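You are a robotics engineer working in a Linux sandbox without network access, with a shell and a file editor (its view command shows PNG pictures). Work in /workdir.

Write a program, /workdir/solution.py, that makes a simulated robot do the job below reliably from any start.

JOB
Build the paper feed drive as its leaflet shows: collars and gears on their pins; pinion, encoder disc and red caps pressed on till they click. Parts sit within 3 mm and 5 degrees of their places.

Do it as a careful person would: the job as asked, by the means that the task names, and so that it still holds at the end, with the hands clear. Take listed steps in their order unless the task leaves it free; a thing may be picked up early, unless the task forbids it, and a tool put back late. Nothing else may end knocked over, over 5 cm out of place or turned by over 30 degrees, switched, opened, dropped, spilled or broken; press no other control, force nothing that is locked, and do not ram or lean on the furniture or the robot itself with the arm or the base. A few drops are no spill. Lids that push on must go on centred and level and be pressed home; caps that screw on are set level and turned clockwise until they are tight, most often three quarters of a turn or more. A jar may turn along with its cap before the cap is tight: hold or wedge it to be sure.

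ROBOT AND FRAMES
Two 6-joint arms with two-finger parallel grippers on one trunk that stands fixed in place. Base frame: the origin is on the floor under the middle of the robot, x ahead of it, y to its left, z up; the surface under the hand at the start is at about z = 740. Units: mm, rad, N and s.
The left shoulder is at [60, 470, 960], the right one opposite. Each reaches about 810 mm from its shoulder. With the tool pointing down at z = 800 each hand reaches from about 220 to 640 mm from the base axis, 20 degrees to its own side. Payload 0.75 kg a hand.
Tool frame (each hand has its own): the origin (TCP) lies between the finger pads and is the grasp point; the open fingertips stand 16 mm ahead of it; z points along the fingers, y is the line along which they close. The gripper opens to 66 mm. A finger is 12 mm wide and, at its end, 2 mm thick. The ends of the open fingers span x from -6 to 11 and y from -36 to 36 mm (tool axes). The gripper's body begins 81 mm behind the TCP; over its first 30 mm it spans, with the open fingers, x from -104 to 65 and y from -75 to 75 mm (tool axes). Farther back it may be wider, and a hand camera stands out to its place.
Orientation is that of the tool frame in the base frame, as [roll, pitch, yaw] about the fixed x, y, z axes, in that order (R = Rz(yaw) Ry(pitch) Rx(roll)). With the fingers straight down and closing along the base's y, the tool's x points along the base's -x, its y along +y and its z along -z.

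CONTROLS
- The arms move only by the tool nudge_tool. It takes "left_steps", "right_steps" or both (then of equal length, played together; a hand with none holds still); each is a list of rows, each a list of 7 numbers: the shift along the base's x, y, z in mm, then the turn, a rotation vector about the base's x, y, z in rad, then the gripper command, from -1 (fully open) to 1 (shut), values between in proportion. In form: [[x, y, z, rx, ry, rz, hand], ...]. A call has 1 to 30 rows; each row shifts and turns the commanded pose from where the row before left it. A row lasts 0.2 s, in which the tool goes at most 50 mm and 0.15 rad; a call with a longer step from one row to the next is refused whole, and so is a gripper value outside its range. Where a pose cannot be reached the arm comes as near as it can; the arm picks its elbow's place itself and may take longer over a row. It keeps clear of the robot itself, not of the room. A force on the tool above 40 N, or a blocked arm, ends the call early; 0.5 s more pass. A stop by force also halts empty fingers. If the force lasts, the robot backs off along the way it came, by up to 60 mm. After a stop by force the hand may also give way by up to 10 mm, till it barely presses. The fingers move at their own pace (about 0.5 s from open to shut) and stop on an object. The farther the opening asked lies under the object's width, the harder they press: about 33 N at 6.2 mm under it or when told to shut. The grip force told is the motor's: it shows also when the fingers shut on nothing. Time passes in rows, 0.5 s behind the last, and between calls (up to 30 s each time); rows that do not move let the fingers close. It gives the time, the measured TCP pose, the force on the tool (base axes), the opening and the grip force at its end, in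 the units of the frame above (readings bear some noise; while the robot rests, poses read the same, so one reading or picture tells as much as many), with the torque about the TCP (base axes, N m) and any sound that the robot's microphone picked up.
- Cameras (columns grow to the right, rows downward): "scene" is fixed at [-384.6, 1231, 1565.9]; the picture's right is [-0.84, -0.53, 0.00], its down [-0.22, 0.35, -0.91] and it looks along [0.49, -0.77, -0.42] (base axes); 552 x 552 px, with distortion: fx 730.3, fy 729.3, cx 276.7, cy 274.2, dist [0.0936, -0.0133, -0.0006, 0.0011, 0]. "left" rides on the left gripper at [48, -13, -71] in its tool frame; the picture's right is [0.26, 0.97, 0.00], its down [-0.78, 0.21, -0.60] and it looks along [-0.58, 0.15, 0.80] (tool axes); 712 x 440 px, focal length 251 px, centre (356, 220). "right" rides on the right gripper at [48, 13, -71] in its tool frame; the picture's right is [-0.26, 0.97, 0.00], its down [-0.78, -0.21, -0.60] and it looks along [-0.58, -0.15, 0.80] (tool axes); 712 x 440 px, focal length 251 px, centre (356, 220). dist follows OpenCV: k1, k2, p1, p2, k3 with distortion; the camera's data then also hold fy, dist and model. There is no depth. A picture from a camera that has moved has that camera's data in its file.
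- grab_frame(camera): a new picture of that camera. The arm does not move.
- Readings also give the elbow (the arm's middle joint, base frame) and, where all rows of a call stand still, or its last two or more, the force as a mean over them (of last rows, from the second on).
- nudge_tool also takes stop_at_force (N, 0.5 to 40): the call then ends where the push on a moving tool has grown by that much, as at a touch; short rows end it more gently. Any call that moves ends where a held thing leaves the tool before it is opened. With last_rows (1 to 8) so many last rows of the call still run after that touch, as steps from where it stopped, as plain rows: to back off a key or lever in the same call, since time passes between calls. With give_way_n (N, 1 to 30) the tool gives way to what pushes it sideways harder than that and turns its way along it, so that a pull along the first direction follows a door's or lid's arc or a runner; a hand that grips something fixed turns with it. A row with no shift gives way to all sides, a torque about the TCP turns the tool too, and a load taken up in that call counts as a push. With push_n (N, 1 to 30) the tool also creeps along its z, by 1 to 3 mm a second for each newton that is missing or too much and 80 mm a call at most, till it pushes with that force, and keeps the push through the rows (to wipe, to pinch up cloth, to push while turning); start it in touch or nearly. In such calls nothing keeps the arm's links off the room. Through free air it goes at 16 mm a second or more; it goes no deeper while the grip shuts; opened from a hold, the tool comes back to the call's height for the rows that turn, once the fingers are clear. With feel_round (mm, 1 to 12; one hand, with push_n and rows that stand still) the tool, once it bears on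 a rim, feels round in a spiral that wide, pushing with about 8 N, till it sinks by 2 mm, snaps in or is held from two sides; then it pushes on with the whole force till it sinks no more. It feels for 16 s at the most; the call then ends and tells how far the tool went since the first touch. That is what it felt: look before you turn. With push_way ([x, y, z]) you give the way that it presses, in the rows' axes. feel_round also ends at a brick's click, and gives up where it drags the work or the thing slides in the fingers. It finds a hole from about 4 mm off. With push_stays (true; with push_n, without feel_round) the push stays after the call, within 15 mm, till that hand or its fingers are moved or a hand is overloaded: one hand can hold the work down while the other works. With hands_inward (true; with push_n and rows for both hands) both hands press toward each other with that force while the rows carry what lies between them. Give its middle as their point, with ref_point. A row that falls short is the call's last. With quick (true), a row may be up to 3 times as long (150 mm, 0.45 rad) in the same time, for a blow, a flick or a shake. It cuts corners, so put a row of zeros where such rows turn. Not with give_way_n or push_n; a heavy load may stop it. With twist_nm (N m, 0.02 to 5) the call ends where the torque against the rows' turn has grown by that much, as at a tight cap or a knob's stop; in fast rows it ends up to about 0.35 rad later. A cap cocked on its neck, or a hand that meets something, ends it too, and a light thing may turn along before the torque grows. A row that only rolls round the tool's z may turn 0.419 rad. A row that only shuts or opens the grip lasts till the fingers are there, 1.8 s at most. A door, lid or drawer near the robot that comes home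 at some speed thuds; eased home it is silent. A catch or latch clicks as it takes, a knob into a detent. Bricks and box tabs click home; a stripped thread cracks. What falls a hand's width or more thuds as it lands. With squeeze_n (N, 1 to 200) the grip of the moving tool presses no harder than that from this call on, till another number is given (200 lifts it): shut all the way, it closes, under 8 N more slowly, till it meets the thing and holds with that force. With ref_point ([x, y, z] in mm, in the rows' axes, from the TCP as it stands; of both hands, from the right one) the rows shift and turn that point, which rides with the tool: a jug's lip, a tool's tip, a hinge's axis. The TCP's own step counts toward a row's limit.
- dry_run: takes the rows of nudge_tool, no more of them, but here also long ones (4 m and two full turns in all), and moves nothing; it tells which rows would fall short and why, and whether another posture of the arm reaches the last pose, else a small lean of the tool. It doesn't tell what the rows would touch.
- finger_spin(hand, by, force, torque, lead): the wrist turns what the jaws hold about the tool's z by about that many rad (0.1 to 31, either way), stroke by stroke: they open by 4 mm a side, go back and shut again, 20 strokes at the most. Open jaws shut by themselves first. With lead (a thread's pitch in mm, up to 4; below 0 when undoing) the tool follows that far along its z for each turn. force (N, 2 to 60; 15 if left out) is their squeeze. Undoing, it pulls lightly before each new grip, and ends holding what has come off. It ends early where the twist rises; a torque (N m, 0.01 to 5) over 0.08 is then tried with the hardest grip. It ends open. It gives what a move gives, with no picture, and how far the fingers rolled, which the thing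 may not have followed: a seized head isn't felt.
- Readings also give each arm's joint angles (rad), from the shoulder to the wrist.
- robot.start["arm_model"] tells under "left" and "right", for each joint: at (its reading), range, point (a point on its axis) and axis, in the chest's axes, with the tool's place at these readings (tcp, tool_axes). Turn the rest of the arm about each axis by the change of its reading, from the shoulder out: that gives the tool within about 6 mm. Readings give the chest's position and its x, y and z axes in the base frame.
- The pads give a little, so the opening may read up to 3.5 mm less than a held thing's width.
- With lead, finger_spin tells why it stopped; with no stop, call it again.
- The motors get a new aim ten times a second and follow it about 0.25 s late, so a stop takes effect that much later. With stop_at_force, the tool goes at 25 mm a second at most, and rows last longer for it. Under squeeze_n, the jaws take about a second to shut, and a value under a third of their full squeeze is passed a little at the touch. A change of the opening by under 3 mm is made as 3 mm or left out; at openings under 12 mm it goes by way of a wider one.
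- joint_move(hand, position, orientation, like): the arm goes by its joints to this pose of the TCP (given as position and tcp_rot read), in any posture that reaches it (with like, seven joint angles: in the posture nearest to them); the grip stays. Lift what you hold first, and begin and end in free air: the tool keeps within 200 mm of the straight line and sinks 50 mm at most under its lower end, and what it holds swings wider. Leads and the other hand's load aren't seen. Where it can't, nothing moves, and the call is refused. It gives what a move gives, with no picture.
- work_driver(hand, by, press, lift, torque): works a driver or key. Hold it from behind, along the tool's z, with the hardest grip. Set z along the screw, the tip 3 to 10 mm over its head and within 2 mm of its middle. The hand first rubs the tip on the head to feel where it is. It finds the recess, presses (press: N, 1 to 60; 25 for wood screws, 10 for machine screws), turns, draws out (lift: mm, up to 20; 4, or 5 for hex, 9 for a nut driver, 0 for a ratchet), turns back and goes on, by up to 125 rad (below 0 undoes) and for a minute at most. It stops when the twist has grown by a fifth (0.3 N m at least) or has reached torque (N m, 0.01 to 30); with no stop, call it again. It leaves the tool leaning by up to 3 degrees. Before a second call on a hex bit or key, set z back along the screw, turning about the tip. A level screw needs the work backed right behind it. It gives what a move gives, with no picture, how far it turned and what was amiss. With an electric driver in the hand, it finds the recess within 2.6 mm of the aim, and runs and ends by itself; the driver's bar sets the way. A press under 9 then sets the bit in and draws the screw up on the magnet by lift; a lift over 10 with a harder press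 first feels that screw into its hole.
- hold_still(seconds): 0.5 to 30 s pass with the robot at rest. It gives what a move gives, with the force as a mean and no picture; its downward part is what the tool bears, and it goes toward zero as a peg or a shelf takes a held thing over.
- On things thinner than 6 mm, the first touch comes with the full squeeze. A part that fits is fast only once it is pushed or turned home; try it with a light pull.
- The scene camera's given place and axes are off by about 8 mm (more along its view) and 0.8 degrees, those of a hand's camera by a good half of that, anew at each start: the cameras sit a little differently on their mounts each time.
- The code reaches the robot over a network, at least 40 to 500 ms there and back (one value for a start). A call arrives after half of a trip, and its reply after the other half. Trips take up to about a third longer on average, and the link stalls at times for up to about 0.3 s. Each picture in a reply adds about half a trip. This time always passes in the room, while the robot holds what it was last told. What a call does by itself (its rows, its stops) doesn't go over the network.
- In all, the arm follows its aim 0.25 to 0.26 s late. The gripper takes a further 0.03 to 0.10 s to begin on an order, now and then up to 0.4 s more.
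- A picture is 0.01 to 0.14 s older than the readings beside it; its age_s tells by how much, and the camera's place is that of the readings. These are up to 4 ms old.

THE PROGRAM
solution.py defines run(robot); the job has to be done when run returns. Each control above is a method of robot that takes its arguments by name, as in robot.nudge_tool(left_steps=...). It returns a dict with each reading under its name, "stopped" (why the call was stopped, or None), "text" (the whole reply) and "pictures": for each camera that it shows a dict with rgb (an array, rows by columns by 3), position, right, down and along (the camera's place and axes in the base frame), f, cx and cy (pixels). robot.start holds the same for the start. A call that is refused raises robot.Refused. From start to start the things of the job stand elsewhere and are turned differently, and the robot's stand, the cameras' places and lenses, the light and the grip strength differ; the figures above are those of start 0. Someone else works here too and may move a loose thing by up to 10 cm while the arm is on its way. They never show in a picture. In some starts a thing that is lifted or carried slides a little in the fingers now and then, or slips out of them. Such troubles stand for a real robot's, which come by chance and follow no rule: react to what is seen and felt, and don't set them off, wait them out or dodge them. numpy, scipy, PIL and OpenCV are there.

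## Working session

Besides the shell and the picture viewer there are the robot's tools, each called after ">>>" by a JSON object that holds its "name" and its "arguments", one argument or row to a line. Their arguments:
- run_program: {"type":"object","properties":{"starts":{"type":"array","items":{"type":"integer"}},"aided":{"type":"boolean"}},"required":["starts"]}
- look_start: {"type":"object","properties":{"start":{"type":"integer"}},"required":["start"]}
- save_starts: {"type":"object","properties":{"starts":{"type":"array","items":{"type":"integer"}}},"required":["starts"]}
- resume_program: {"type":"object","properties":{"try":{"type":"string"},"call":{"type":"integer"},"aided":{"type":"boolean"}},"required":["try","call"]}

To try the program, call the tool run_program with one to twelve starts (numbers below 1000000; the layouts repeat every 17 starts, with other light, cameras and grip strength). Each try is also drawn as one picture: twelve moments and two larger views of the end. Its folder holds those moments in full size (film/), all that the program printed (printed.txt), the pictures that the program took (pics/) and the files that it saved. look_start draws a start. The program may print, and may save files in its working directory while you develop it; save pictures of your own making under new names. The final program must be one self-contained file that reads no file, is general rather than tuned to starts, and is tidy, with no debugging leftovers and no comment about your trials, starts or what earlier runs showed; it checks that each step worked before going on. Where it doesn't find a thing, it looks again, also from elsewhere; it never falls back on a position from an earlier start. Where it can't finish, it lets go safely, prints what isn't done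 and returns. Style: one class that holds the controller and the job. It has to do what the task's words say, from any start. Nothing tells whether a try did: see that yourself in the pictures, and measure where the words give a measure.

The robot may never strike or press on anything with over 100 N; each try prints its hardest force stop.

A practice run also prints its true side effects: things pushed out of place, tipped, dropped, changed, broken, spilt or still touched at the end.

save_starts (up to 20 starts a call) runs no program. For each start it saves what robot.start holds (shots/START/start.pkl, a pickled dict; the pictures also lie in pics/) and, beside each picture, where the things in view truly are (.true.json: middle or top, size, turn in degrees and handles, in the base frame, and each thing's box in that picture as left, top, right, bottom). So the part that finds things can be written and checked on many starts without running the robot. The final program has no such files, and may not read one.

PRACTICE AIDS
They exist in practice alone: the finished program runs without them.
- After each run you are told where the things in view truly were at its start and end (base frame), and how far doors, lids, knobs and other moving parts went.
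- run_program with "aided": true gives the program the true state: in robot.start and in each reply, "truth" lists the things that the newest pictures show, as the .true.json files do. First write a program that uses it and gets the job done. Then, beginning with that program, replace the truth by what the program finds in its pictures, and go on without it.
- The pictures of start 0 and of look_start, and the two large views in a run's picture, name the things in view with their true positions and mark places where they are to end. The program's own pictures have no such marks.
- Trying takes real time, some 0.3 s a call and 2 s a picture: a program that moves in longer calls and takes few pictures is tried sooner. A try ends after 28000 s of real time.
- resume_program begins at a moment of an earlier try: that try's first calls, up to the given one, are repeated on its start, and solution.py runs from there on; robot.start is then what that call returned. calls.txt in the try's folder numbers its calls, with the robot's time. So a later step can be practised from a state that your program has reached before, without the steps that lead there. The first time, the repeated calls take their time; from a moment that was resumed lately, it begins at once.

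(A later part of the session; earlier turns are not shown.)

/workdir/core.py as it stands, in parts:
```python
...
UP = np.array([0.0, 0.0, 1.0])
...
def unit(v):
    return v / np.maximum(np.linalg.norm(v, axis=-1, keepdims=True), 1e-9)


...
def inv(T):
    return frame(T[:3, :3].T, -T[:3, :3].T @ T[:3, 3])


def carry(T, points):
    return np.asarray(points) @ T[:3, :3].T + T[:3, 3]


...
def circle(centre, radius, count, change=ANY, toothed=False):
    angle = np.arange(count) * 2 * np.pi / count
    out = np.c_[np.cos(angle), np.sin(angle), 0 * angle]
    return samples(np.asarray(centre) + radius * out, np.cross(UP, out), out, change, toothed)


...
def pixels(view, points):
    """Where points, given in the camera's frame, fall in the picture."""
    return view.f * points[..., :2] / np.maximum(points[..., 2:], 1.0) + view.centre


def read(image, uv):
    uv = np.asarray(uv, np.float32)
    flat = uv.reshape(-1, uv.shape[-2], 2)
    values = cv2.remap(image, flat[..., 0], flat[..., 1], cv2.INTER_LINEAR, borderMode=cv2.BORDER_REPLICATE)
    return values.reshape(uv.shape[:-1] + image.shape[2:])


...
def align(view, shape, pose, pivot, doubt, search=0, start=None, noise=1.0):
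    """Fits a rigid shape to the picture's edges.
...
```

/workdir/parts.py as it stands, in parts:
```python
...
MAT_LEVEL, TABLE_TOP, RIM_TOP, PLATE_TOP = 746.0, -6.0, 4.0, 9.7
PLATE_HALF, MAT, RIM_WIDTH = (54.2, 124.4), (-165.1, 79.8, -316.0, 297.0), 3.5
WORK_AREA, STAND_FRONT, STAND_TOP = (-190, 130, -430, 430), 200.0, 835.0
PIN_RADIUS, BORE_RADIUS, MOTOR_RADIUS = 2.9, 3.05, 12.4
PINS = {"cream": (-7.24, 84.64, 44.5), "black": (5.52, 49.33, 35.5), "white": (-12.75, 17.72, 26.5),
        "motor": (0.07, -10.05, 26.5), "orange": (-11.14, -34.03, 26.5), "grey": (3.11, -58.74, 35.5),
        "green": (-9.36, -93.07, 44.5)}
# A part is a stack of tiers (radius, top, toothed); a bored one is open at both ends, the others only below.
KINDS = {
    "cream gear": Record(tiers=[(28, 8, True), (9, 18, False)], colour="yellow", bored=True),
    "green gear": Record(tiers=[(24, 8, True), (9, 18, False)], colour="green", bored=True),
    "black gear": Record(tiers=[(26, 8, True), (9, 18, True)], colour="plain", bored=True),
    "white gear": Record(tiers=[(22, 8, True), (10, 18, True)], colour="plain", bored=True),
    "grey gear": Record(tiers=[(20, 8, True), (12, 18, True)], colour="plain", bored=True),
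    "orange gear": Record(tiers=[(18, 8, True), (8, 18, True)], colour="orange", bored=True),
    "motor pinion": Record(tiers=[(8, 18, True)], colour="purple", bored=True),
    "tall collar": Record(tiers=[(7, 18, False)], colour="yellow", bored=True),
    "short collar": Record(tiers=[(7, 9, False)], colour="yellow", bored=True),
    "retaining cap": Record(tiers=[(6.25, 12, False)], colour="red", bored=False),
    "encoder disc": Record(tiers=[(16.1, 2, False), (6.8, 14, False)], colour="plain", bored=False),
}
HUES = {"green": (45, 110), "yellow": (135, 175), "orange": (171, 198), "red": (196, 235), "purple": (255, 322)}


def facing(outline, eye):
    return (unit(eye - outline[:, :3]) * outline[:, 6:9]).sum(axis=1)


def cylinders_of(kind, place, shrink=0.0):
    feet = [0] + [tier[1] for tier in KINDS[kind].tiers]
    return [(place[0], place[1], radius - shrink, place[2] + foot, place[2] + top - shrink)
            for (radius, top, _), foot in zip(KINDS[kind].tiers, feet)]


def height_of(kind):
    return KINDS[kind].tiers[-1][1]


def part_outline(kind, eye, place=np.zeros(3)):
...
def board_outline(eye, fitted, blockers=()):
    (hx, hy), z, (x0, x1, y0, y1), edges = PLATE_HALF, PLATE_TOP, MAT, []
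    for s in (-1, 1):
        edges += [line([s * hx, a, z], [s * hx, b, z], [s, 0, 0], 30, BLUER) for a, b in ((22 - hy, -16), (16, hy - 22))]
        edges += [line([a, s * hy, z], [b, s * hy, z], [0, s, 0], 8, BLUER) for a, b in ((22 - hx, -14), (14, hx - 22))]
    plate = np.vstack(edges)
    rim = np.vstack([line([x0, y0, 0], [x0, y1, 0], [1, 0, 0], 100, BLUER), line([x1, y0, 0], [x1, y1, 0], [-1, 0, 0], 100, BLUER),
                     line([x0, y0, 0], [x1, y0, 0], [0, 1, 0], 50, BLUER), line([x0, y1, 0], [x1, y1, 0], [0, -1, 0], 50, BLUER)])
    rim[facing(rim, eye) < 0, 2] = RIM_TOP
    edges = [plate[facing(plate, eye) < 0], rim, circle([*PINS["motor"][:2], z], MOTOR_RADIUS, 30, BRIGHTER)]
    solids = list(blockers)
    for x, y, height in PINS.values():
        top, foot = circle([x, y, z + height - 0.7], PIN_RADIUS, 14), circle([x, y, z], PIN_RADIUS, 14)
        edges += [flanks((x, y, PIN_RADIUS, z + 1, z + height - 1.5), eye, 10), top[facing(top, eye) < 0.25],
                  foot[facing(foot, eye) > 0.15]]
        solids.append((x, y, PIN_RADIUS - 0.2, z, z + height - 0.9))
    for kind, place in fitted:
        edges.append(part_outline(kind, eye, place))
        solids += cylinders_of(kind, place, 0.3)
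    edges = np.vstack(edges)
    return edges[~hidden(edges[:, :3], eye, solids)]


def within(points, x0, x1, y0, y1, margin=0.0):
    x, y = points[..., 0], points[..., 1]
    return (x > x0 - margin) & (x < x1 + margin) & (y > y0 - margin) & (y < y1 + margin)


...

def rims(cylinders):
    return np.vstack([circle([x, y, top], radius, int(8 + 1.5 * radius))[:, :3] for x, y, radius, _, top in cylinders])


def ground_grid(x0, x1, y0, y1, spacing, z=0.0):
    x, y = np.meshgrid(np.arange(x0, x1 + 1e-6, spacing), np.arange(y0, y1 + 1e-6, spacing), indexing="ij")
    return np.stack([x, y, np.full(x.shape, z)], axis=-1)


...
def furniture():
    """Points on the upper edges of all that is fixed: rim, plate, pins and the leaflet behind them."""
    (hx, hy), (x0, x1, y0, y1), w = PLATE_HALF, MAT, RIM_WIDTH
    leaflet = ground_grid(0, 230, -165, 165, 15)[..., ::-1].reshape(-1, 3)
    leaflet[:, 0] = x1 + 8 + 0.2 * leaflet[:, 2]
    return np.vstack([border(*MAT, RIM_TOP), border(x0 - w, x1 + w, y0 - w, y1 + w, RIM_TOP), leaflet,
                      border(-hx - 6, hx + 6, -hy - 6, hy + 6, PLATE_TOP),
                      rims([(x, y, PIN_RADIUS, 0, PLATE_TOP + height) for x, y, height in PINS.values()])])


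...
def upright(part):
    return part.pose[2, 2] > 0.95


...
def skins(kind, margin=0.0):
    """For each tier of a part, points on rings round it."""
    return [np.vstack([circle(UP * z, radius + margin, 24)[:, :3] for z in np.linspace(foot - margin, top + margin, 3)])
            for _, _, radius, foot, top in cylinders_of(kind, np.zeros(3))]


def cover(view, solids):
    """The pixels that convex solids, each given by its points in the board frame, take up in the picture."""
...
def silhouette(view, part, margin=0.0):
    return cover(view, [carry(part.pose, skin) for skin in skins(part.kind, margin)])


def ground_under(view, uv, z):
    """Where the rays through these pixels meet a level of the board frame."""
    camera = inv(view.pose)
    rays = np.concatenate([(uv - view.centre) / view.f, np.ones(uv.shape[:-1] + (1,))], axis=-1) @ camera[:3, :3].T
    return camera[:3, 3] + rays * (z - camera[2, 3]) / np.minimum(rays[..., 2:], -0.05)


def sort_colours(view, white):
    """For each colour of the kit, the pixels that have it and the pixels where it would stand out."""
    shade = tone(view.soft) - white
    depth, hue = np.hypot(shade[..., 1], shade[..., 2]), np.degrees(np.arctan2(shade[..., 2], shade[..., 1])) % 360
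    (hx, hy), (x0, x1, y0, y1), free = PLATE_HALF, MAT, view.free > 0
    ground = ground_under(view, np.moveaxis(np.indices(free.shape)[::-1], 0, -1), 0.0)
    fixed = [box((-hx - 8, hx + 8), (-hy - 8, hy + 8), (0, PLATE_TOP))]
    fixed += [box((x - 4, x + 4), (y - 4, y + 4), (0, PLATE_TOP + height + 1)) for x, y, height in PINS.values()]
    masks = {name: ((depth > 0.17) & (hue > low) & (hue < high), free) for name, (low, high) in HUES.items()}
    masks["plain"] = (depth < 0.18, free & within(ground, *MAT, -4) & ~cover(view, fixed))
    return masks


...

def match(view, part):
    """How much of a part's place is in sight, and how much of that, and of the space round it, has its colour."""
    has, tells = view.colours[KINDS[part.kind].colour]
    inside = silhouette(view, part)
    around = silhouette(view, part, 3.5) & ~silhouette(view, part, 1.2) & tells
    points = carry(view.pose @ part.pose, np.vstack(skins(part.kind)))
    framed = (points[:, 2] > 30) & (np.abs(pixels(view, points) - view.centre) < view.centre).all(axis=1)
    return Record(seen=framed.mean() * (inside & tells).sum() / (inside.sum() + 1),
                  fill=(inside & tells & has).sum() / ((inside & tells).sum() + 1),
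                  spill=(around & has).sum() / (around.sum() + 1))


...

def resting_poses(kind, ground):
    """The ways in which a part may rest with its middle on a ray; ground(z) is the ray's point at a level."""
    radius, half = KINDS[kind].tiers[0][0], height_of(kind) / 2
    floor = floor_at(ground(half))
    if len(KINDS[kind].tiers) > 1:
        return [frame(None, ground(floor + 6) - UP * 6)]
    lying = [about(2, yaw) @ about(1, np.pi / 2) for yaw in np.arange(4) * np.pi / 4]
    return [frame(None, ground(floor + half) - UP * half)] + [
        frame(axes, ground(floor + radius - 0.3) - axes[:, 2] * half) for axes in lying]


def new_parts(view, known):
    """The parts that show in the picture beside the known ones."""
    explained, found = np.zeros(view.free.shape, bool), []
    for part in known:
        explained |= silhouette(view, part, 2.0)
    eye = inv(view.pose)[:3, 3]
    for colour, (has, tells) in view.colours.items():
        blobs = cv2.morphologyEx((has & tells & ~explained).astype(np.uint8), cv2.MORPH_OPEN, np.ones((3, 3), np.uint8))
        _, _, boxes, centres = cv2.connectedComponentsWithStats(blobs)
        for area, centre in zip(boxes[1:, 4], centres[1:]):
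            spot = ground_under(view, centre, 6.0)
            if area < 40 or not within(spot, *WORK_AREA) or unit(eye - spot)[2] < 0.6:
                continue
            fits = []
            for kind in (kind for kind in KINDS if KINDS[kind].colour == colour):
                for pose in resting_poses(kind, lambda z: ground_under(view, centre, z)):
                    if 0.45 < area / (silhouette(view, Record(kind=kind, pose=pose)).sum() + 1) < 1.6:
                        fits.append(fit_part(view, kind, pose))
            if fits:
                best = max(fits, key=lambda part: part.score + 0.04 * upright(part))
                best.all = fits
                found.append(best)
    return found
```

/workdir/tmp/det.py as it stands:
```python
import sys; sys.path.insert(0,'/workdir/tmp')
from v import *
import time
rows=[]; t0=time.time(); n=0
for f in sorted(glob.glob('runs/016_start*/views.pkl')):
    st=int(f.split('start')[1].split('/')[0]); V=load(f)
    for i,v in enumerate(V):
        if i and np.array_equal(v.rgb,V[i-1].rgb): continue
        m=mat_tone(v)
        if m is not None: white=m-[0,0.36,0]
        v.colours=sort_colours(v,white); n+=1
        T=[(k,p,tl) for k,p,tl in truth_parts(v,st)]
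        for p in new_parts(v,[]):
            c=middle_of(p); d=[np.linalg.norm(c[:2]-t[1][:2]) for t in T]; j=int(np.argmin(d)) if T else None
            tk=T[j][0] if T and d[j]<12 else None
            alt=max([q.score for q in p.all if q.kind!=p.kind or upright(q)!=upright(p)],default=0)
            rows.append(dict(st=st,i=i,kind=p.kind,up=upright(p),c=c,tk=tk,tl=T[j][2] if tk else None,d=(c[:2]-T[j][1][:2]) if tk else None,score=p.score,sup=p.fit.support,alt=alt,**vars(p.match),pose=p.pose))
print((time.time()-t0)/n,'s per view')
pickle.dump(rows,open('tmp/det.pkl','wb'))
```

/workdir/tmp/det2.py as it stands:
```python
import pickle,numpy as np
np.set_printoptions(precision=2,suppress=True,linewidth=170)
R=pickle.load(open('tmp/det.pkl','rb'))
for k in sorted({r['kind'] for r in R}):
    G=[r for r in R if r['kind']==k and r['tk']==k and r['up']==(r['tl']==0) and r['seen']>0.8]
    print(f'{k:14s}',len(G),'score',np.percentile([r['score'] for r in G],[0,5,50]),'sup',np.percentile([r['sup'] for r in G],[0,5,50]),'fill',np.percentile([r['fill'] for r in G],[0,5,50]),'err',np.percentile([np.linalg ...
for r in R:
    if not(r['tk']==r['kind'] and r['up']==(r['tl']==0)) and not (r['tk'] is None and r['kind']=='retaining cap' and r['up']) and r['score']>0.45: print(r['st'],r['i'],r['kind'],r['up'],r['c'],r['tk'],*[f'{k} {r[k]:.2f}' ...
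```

```bash
cd /workdir && ls runs; grep -v "look\|drew\|dq \|pre  \|low  " runs/013*/out.txt | cut -c1-210 | head -90
```

```text
002_start1
003_start0
004_start0
005_start1
006_start1
007_start1
008_start0
009_start0
010_start0
011_start0
012_start0
013_start0
014_start12
014_start3
014_start9
015_start17
015_start21
015_start33
016_start34
016_start35
016_start37
016_start39
016_start40
016_start41
016_start42
016_start43
016_start45
016_start47
016_start48
016_start50
above tip [-125.28 -134.24   53.43] open 30.0 F [ 0.6  1.2 -1.6] load None
orange gear [ 400.49 -156.09  745.96] 0.6248119335888446
near tip [-123.4  -134.95   26.21] open 30.0 F [ 1.2  0.8 -1.7] load None
orange gear [ 400.71 -156.26  745.9 ] 0.550020303060815
down tip [-125.2  -133.08    7.81] open 30.0 F [-1.  -1.2 -2.2] load None
want [-122.66 -135.6     8.46]
down tip [-125.2  -133.08    7.81] open 30.0 F [-1.  -1.2 -2.2] load None
shut tip [-124.31 -133.92    8.39] open 14.3 F [0.6 0.5 0.1] load (array([-124.29, -136.26,   -0.1 ]), array([0., 0.]))
   | None | ['time: 27.0', "right joints allow a turn about the tool's z of: [4.887, -1.222]"]
 held 0.51 [ 0.31  2.23 -0.04] [ 0.    0.01 -0.  ] top in tool [ 9.02 -0.1   4.41]
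lifted tip [-120.88 -133.37   95.61] open 14.3 F [4.2 4.2 0.7] load (array([-121.25, -133.47,   87.07]), array([-1.16, -0.35]))
motor
   hover [-0.28 -6.24  0.55] [0.29 1.07] [-7.4 -9.1 -0.5]
   down  [ 1.39  1.92 -0.  ] [-0.22 -0.52] [-7.4 -8.3  0.8]
   down  [ 1.11  0.58 -0.84] [-0.26  0.13] [-4.5 -4.3  3.4]
   down  [-0.45 -0.83 -7.05] [0.26 0.46] [-6.4 -6.7 -2.7]
grey
   hover [-0.57 -1.69  8.14] [0.42 0.1 ] [-5.8 -5.8 -2.7]
   down  [ 1.42  2.31 -0.71] [-0.47 -0.45] [-0.7 -0.6 -0.8]
   down  [-0.2  -0.01 -7.08] [0.06 0.15] [ 6.6  6.1 -3.1]
white
   hover [-2.3  -1.36  5.66] [0.34 0.55] [-4.6 -5.6 -2.7]
   down  [ 0.29  1.03 -0.49] [-0.14 -0.35] [ -9.6 -11.3   0.5]
   down  [-0.19 -0.54 -5.94] [-0.07  0.  ] [ 0.3  0.  -2.2]
green
   hover [-0.11  0.17  8.58] [ 0.13 -0.16] [ 8.2  8.  -3.5]
   down  [-0.48  0.42 -6.05] [0.12 0.17] [ 2.6  1.6 -3.7]
orange
   hover [-2.97 -1.01  8.19] [0.37 0.36] [-2.3 -2.2 -2.2]
   down  [ 1.88  2.61 -0.46] [-0.64 -0.33] [-0.5 -1.   3.1]
   down  [ 1.06  0.46 -1.29] [-0.49 -0.28] [1.8 1.8 1.8]
   down  [ 1.77  2.49 -0.42] [-0.74 -0.51] [3.5 3.3 0.1]
   down  [ 0.12 -0.14 -6.35] [-0.06  0.15] [ 2.3  2.  -1.6]
   deep [  0.19   0.1  -12.42] [-0.13  0.01] [-4.1 -4.8 -1.7]
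open tip [-10.59 -33.2   33.97] open 21.0 F [-1.6  0.3 -1.1] load (array([-11.11, -33.36,  25.44]), array([-0.11,  0.01]))
   | None | ['time: 127.2', "right joints allow a turn about the tool's z of: [5.585, -0.524]"]
above tip [-15.53 260.04  55.13] open 30.0 F [ 1.9 -1.6 -0.4] load None
motor pinion [511.15 240.75 745.96] 0.83849881952514
near tip [-11.53 260.61  27.36] open 30.0 F [ 2.2 -1.9 -0.1] load None
motor pinion [511.43 240.53 745.93] 0.6945858958504865
down tip [-14.38 260.44   7.32] open 30.0 F [ 2.  -2.4 -2. ] load None
want [-11.88 260.32   8.05]
down tip [-14.61 260.9    6.02] open 30.0 F [-3.6  3.6 -0.4] load None
shut tip [-13.23 260.8    7.08] open 14.0 F [-0.3  1.2  0.5] load (array([-13.57, 260.53,  -0.07]), array([ 0., -0.]))
   | None | ['time: 154.6', "left joints allow a turn about the tool's z of: [1.222, -4.887]"]
 held 0.77 [0.98 0.41 0.01] [-0. -0. -0.] top in tool [11.19 -0.1   4.04]
lifted tip [ -8.45 263.61  93.48] open 14.0 F [ 2.9 -1.5 -0.6] load (array([ -7.64, 263.69,  86.36]), array([-1.05, -0.47]))
motor
   hover [1.36 3.87 3.29] [-0.45 -1.06] [-6.9 10.4 -0.6]
   down  [-0.13  0.62 -5.9 ] [ 0.01 -0.05] [-3.   4.7 -0.7]
F=2 tip [-1.76 -8.76 32.82] open 14.0 F [ 1.3 -0.9  6.3] load (array([-1.13, -8.94, 25.68]), array([ 0.05, -0.35]))
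   | None | ['time: 169.6', "left joints allow a turn about the tool's z of: [0.524, -5.585]"]
F=2 tip [-1.62 -8.65 27.82] open 14.0 F [0.5 0.3 6.3] load (array([-0.98, -8.8 , 20.69]), array([-0.04, -0.53]))
   | None | ['time: 171.2', "left joints allow a turn about the tool's z of: [0.524, -5.585]"]
F=5 tip [-1.48 -9.02 25.16] open 14.0 F [ 13.7 -16.9  17.8] load (array([-0.81, -9.19, 18.02]), array([-0.27, -0.47]))
   | None | ['time: 173.3', "left joints allow a turn about the tool's z of: [0.524, -5.585]"]
F=5 tip [-1.49 -9.03 25.05] open 14.0 F [  7.9 -10.7  21. ] load (array([-0.81, -9.2 , 17.92]), array([-0.27, -0.47]))
   | None | ['time: 174.6', "left joints allow a turn about the tool's z of: [0.524, -5.585]"]
F=10 tip [-1.58 -9.04 25.26] open 14.0 F [-7.6  9.9  1.3] load (array([-0.88, -9.2 , 18.13]), array([-0.41, -0.61]))
   | stopped in row 7 (left hand): the force on the tool passed its limit at 41 N (the readings are from after the stop); the commanded pose is now the measured one | ['time: 176.6', "left joints allow a turn a
F=15 tip [-1.45 -9.48 25.15] open 14.0 F [-7.3  9.9  0.5] load (array([-0.69, -9.65, 18.02]), array([-0.92, -0.47]))
   | stopped in row 11 (left hand): the force on the tool passed its limit at 41 N (the readings are from after the stop); the commanded pose is now the measured one | ['time: 179.5', "left joints allow a turn 
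F=20 tip [-1.23 -9.53 25.24] open 14.0 F [-8.8 10.7  0.4] load (array([-0.4 , -9.71, 18.12]), array([-1.5 , -0.44]))
   | stopped in row 11 (left hand): the force on the tool passed its limit at 40 N (the readings are from after the stop); the commanded pose is now the measured one | ['time: 182.4', "left joints allow a turn 
F=25 tip [-1.29 -9.43 25.16] open 14.0 F [-8.7 10.5  1.9] load (array([-0.43, -9.58, 18.05]), array([-1.76, -0.68]))
   | stopped in row 10 (left hand): the force on the tool passed its limit at 40 N (the readings are from after the stop); the commanded pose is now the measured one | ['time: 185.0', "left joints allow a turn 
F=30 tip [-1.28 -9.34 25.18] open 14.0 F [-8.2 10.2  2. ] load (array([-0.4 , -9.47, 18.06]), array([-1.93, -0.85]))
   | stopped in row 13 (left hand): the force on the tool passed its limit at 41 N (the readings are from after the stop); the commanded pose is now the measured one | ['time: 188.2', "left joints allow a turn 
   end   [ -0.09   0.63 -19.46] [-1.92 -0.94] [-8.2 10.2  2. ]
   relax [  0.74  -0.44 -19.69] [-2.25 -0.33] [  7.5 -12.4  -1. ]
open tip [  0.77 -11.24  25.97] open 21.0 F [ 4.8 -6.3 -3.5] load (array([  1.72, -11.47,  18.87]), array([-2.56, -0.05]))
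   | None | ['time: 191.2', "left joints allow a turn about the tool's z of: [0.524, -5.585]", 'stops so far: 5, the hardest at 41 N']
above tip [-104.43  234.99   58.17] open 26.9 F [ 1.5 -0.4 -1.7] load None
retaining cap [422.91 216.63 746.  ] 0.98330335636244
near tip [-102.27  237.7    22.38] open 26.9 F [-2.   2.6 -0.5] load None
retaining cap [423.05 216.33 745.99] 0.793365226791542
down tip [-102.06  235.82    3.22] open 26.9 F [ 0.5 -0.8 -0.4] load None
want [-100.3   235.89    4.05]
down tip [-99.87 234.21   4.79] open 26.9 F [ 1.7 -1.8 -1.7] load None
shut tip [-99.44 234.09   5.21] open 11.8 F [ 1.7 -1.   0.8] load (array([-101.95,  236.33,   -0.01]), array([-0.,  0.]))
   | None | ['time: 211.0', "left joints allow a turn about the tool's z of: [1.92, -4.189]", 'stops so far: 5, the hardest at 41 N']
 held 0.8 [ 0.81 -1.01  0.01] [0. 0. 0.] top in tool [ 6.72 -0.45  6.07]
lifted tip [-94.99 233.57  93.8 ] open 11.8 F [ 1.2 -2.1 -1.6] load (array([-96.93, 234.66,  88.57]), array([-0.72, -0.38]))
orange
   hover [ 8.55  8.1  -4.6 ] [-0.59 -0.62] [  9.8 -12.9  -1.4]
   down  [-0.36  0.55 -5.38] [0.03 0.01] [ 14.4 -18.8  -3. ]
F=2 tip [-10.77 -33.9   32.35] open 11.8 F [  8.1 -10.2   7. ] load (array([-12.45, -32.4 ,  27.14]), array([-0.13, -0.03]))
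   | None | ['time: 230.2', "left joints allow a turn about the tool's z of: [0.524, -5.585]", 'stops so far: 5, the hardest at 41 N']
F=5 tip [-10.42 -34.28  31.15] open 11.8 F [ 11.2 -14.5  21. ] load (array([-12.09, -32.78,  25.93]), array([-0.08,  0.06]))
   | None | ['time: 232.3', "left joints allow a turn about the tool's z of: [0.524, -5.585]", 'heard: snap', 'stops so far: 5, the hardest at 41 N']
```

```bash
cd /workdir
python3 - <<'E'
s=open('parts.py').read()
old=s[s.index("# A part is a stack"):s.index("def facing")]
new='''# A part is a stack of tiers (radius, top, toothed); a bored one is open at both ends, the others only below.
# The fingertips take it at the height "grip"; "shade" is the brightness of a plain part beside the mat's.
KINDS = {
    "cream gear": Record(tiers=[(28, 8, True), (9, 18, False)], grip=8.3, bored=True, colour="yellow"),
    "green gear": Record(tiers=[(24, 8, True), (9, 18, False)], grip=8.3, bored=True, colour="green"),
    "black gear": Record(tiers=[(26, 8, True), (9, 18, True)], grip=8.3, bored=True, colour="plain", shade=-0.5),
    "white gear": Record(tiers=[(22, 8, True), (10, 18, True)], grip=8.3, bored=True, colour="plain", shade=0.75),
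    "grey gear": Record(tiers=[(20, 8, True), (12, 18, True)], grip=8.3, bored=True, colour="plain", shade=0.13),
    "orange gear": Record(tiers=[(18, 8, True), (8, 18, True)], grip=8.3, bored=True, colour="orange"),
    "motor pinion": Record(tiers=[(8, 18, True)], grip=7.0, bored=True, colour="purple"),
    "tall collar": Record(tiers=[(7, 18, False)], grip=7.0, bored=True, colour="yellow"),
    "short collar": Record(tiers=[(7, 9, False)], grip=3.0, bored=True, colour="yellow"),
    "retaining cap": Record(tiers=[(6.25, 12, False)], grip=4.2, bored=False, colour="red"),
    "encoder disc": Record(tiers=[(16.1, 2, False), (6.8, 14, False)], grip=5.0, bored=False, colour="plain", shade=0.65),
}
HUES = {"green": (45, 110), "yellow": (135, 175), "orange": (171, 198), "red": (196, 235), "purple": (255, 322)}
PRESS_FITS = ("motor pinion", "retaining cap", "encoder disc")
# The leaflet's steps: the part, its pin, and how high over the plate it sits.
LEAFLET = [("motor pinion", "motor", 0), ("orange gear", "orange", 0), ("white gear", "white", 0),
           ("short collar", "black", 0), ("short collar", "grey", 0),
           ("tall collar", "green", 0), ("tall collar", "cream", 0),
           ("grey gear", "grey", 9), ("black gear", "black", 9), ("green gear", "green", 18), ("cream gear", "cream", 18),
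           ("retaining cap", "orange", 19), ("retaining cap", "white", 19), ("retaining cap", "black", 28),
           ("retaining cap", "grey", 28), ("retaining cap", "green", 37), ("retaining cap", "cream", 37),
           ("encoder disc", "motor", 18)]


'''
s=s.replace(old,new)
s=s.replace("(-190, 130, -430, 430)","(-178, 130, -430, 430)")
old=s[s.index("def rims("):s.index("def ground_grid")]
s=s.replace(old,"")
s=s.replace("""                      rims([(x, y, PIN_RADIUS, 0, PLATE_TOP + height) for x, y, height in PINS.values()])])""",
"""                      *(circle([x, y, PLATE_TOP + z], PIN_RADIUS, 8)[:, :3]
                        for x, y, height in PINS.values() for z in np.arange(height + 1, 0, -7))])""")
s=s.replace('"""Points on the upper edges of all that is fixed','"""Points on all that is fixed')
s=s.replace('''    for kind, place in fitted:
        edges.append(part_outline(kind, eye, place))
        solids += cylinders_of(kind, place, 0.3)''','''    for part in fitted:
        edges.append(part_outline(part.kind, eye, part.pose[:3, 3]))
        solids += cylinders_of(part.kind, part.pose[:3, 3], 0.3)''')
old=s[s.index("def match("):s.index("def resting_poses")]
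new='''def match(view, part, blocked=False):
    """How much of a part's place is in sight, how much of that and of the space round it has its colour."""
    has, tells = view.colours[KINDS[part.kind].colour]
    tells, whole = tells & ~np.asarray(blocked), silhouette(view, part)
    inside, around = whole & tells, silhouette(view, part, 3.5) & ~silhouette(view, part, 1.2) & tells
    points = carry(view.pose @ part.pose, np.vstack(skins(part.kind)))
    framed = (points[:, 2] > 30) & (np.abs(pixels(view, points) - view.centre) < view.centre).all(axis=1)
    shade = 0.0
    if hasattr(KINDS[part.kind], "shade") and inside.any() and around.any():
        shade = np.percentile(view.shade[inside], 70) - np.percentile(view.shade[around], 70) - KINDS[part.kind].shade
    return Record(seen=framed.mean() * inside.sum() / (whole.sum() + 1), fill=(inside & has).sum() / (inside.sum() + 1),
                  spill=(around & has).sum() / (around.sum() + 1), off_shade=np.clip(abs(shade) - 0.25, 0, 0.6))


def fit_part(view, kind, pose, reach=3.0):
    """Fits a part that rests near this pose to the picture; it may shift, and turn if it lies on its side."""
    pivot, axes = UP * height_of(kind) / 2, np.kron(np.eye(2), pose[:3, :3])
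    doubt = axes.T @ np.diag(np.array([reach, reach, 0.2, 1e-3, 1e-3, 1e-3 if abs(pose[2, 2]) > 0.95 else 0.3]) ** 2) @ axes
    span = view.f * 2.5 * reach / carry(view.pose @ pose, pivot)[2]
    fit = align(view, lambda eye: part_outline(kind, eye), view.pose @ pose, pivot, doubt, search=int(np.clip(span, 6, 25)))
    part = Record(kind=kind, pose=inv(view.pose) @ fit.pose, fit=fit, sure=False)
    part.match = match(view, part)
    part.score = (fit.support + part.match.fill - 1.5 * part.match.spill - 0.4 * part.match.off_shade) / 2
    return part


'''
s=s.replace(old,new)
old=s[s.index("def new_parts("):]
new='''def new_parts(view, explained):
    """The parts that show in the picture outside the explained pixels; "sure" unless another reading fits as well."""
    eye, found = inv(view.pose)[:3, 3], []
    for colour, (has, tells) in view.colours.items():
        blobs = cv2.morphologyEx((has & tells & ~explained).astype(np.uint8), cv2.MORPH_OPEN, np.ones((3, 3), np.uint8))
        _, _, boxes, centres = cv2.connectedComponentsWithStats(blobs)
        for area, centre in zip(boxes[1:, 4], centres[1:]):
            spot, fits = ground_under(view, centre, 6.0), []
            if area < 40 or unit(eye - spot)[2] < 0.6 or not within(spot, *WORK_AREA) or within(spot, MAT[1], 999, -170, 170):
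                continue
            for kind in (kind for kind in KINDS if KINDS[kind].colour == colour):
                for pose in resting_poses(kind, lambda z: ground_under(view, centre, z)):
                    if 0.45 < area / (silhouette(view, Record(kind=kind, pose=pose)).sum() + 1) < 1.6:
                        fits.append(fit_part(view, kind, pose))
                        fits[-1].score += 0.03 * upright(fits[-1])
            best = max(fits, key=lambda part: part.score, default=None)
            if best is not None and best.score > 0.66 and best.match.seen > 0.7:
                best.rival = max((p.score for p in fits if (p.kind, upright(p)) != (best.kind, upright(best))), default=0)
                best.sure = best.score > max(0.72, best.rival + 0.07) and best.match.seen > 0.88
                found.append(best)
    return found
'''
s=s.replace(old,new)
s=s.replace('''    """For each colour of the kit, the pixels that have it and the pixels where it would stand out."""''','''    """Notes, for each colour of the kit, the pixels that have it and the pixels where it would stand out."""''')
s=s.replace('''    masks = {name: ((depth > 0.17) & (hue > low) & (hue < high), free) for name, (low, high) in HUES.items()}
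    masks["plain"] = (depth < 0.18, free & within(ground, *MAT, -4) & ~cover(view, fixed))
    return masks
''','''    view.shade = shade[..., 0]
    view.colours = {name: ((depth > 0.17) & (hue > low) & (hue < high), free) for name, (low, high) in HUES.items()}
    view.colours["plain"] = (depth < 0.18, free & within(ground, *MAT, -3) & ~cover(view, fixed))
''')
open('parts.py','w').write(s)
s=open('tmp/det.py').read()
s=s.replace("v.colours=sort_colours(v,white)","sort_colours(v,white)").replace("new_parts(v,[])","new_parts(v,v.free<0)")
s=s.replace("alt=max([q.score for q in p.all if q.kind!=p.kind or upright(q)!=upright(p)],default=0)","alt=p.rival").replace("score=p.score,","score=p.score,sure=p.sure,")
s=s.replace("from v import *","from v import *\nfrom parts import *")
open('tmp/det.py','w').write(s)
s=open('tmp/det2.py').read()
s=s.replace("len(G),","len(G),sum(r['sure'] for r in G),").replace("and r['score']>0.45","and (r['sure'] or (r['tk'] or '')[-4:]!=r['kind'][-4:])").replace("r['tk'],*","r['tk'],r['sure'],*")
s+='''
from collections import Counter
for st in sorted({r['st'] for r in R}):
    L=[]
    for r in R:
        if r['st']==st and r['sure'] and r['i'] in (0,2,3,4,9,11,12,13) and not any(np.linalg.norm(r['c']-q['c'])<8 for q in L): L.append(r)
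    print(st,len(L),Counter(r['kind'] for r in L if r['kind'][-4:] in ('llar',' cap')))
'''
open('tmp/det2.py','w').write(s)
E
python3 tmp/det.py; python3 tmp/det2.py
```

```text
0.602555168999566 s per view
black gear     65 50 score [0.67 0.69 0.77] sup [0.4  0.48 0.62] fill [0.76 0.8  0.91] err [1.04 1.83 2.85] margin [0.05 0.11 0.38]
cream gear     51 46 score [0.73 0.77 0.81] sup [0.52 0.54 0.61] fill [0.7  0.89 0.95] err [0.89 2.13 2.72] margin [0.73 0.77 0.81]
encoder disc   63 60 score [0.85 0.89 0.93] sup [0.66 0.73 0.81] fill [0.91 0.94 0.99] err [0.82 2.44 3.  ] margin [0.32 0.41 0.48]
green gear     47 39 score [0.75 0.76 0.81] sup [0.48 0.54 0.62] fill [0.85 0.9  0.94] err [0.8  2.04 3.24] margin [0.75 0.76 0.81]
grey gear      55 46 score [0.69 0.7  0.81] sup [0.36 0.4  0.62] fill [0.88 0.89 0.94] err [1.15 2.42 2.61] margin [0.02 0.07 0.23]
motor pinion   65 63 score [0.76 0.84 0.93] sup [0.63 0.73 0.89] fill [0.74 0.79 0.92] err [1.02 2.13 3.44] margin [0.15 0.2  0.29]
orange gear    56 54 score [0.72 0.77 0.86] sup [0.48 0.57 0.73] fill [0.78 0.82 0.93] err [0.81 1.62 2.43] margin [0.72 0.77 0.86]
retaining cap  253 223 score [0.87 0.92 0.98] sup [0.74 0.87 0.97] fill [0.77 0.85 0.95] err [0.84 2.21 3.96] margin [0.03 0.06 0.19]
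short collar   126 108 score [0.74 0.87 0.93] sup [0.8  0.84 0.96] fill [0.55 0.71 0.85] err [0.9  2.25 3.36] margin [0.03 0.04 0.18]
tall collar    98 59 score [0.81 0.87 0.92] sup [0.77 0.91 0.96] fill [0.69 0.72 0.82] err [1.02 2.27 3.14] margin [0.   0.01 0.11]
white gear     62 55 score [0.72 0.76 0.83] sup [0.4  0.51 0.64] fill [0.91 0.95 0.98] err [0.93 2.11 2.2 ] margin [0.05 0.12 0.24]
34 17 Counter({'retaining cap': 6, 'short collar': 2, 'tall collar': 1})
35 16 Counter({'retaining cap': 6, 'short collar': 2})
37 17 Counter({'retaining cap': 6, 'short collar': 2, 'tall collar': 1})
39 17 Counter({'retaining cap': 6, 'short collar': 2, 'tall collar': 1})
40 17 Counter({'retaining cap': 6, 'short collar': 2, 'tall collar': 1})
41 18 Counter({'retaining cap': 6, 'short collar': 2, 'tall collar': 2})
42 18 Counter({'retaining cap': 6, 'short collar': 2, 'tall collar': 2})
43 17 Counter({'retaining cap': 6, 'tall collar': 2, 'short collar': 1})
45 17 Counter({'retaining cap': 6, 'short collar': 2, 'tall collar': 1})
47 16 Counter({'retaining cap': 6, 'short collar': 2, 'tall collar': 1})
48 18 Counter({'retaining cap': 6, 'short collar': 2, 'tall collar': 2})
50 17 Counter({'retaining cap': 6, 'short collar': 2, 'tall collar': 1})
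```

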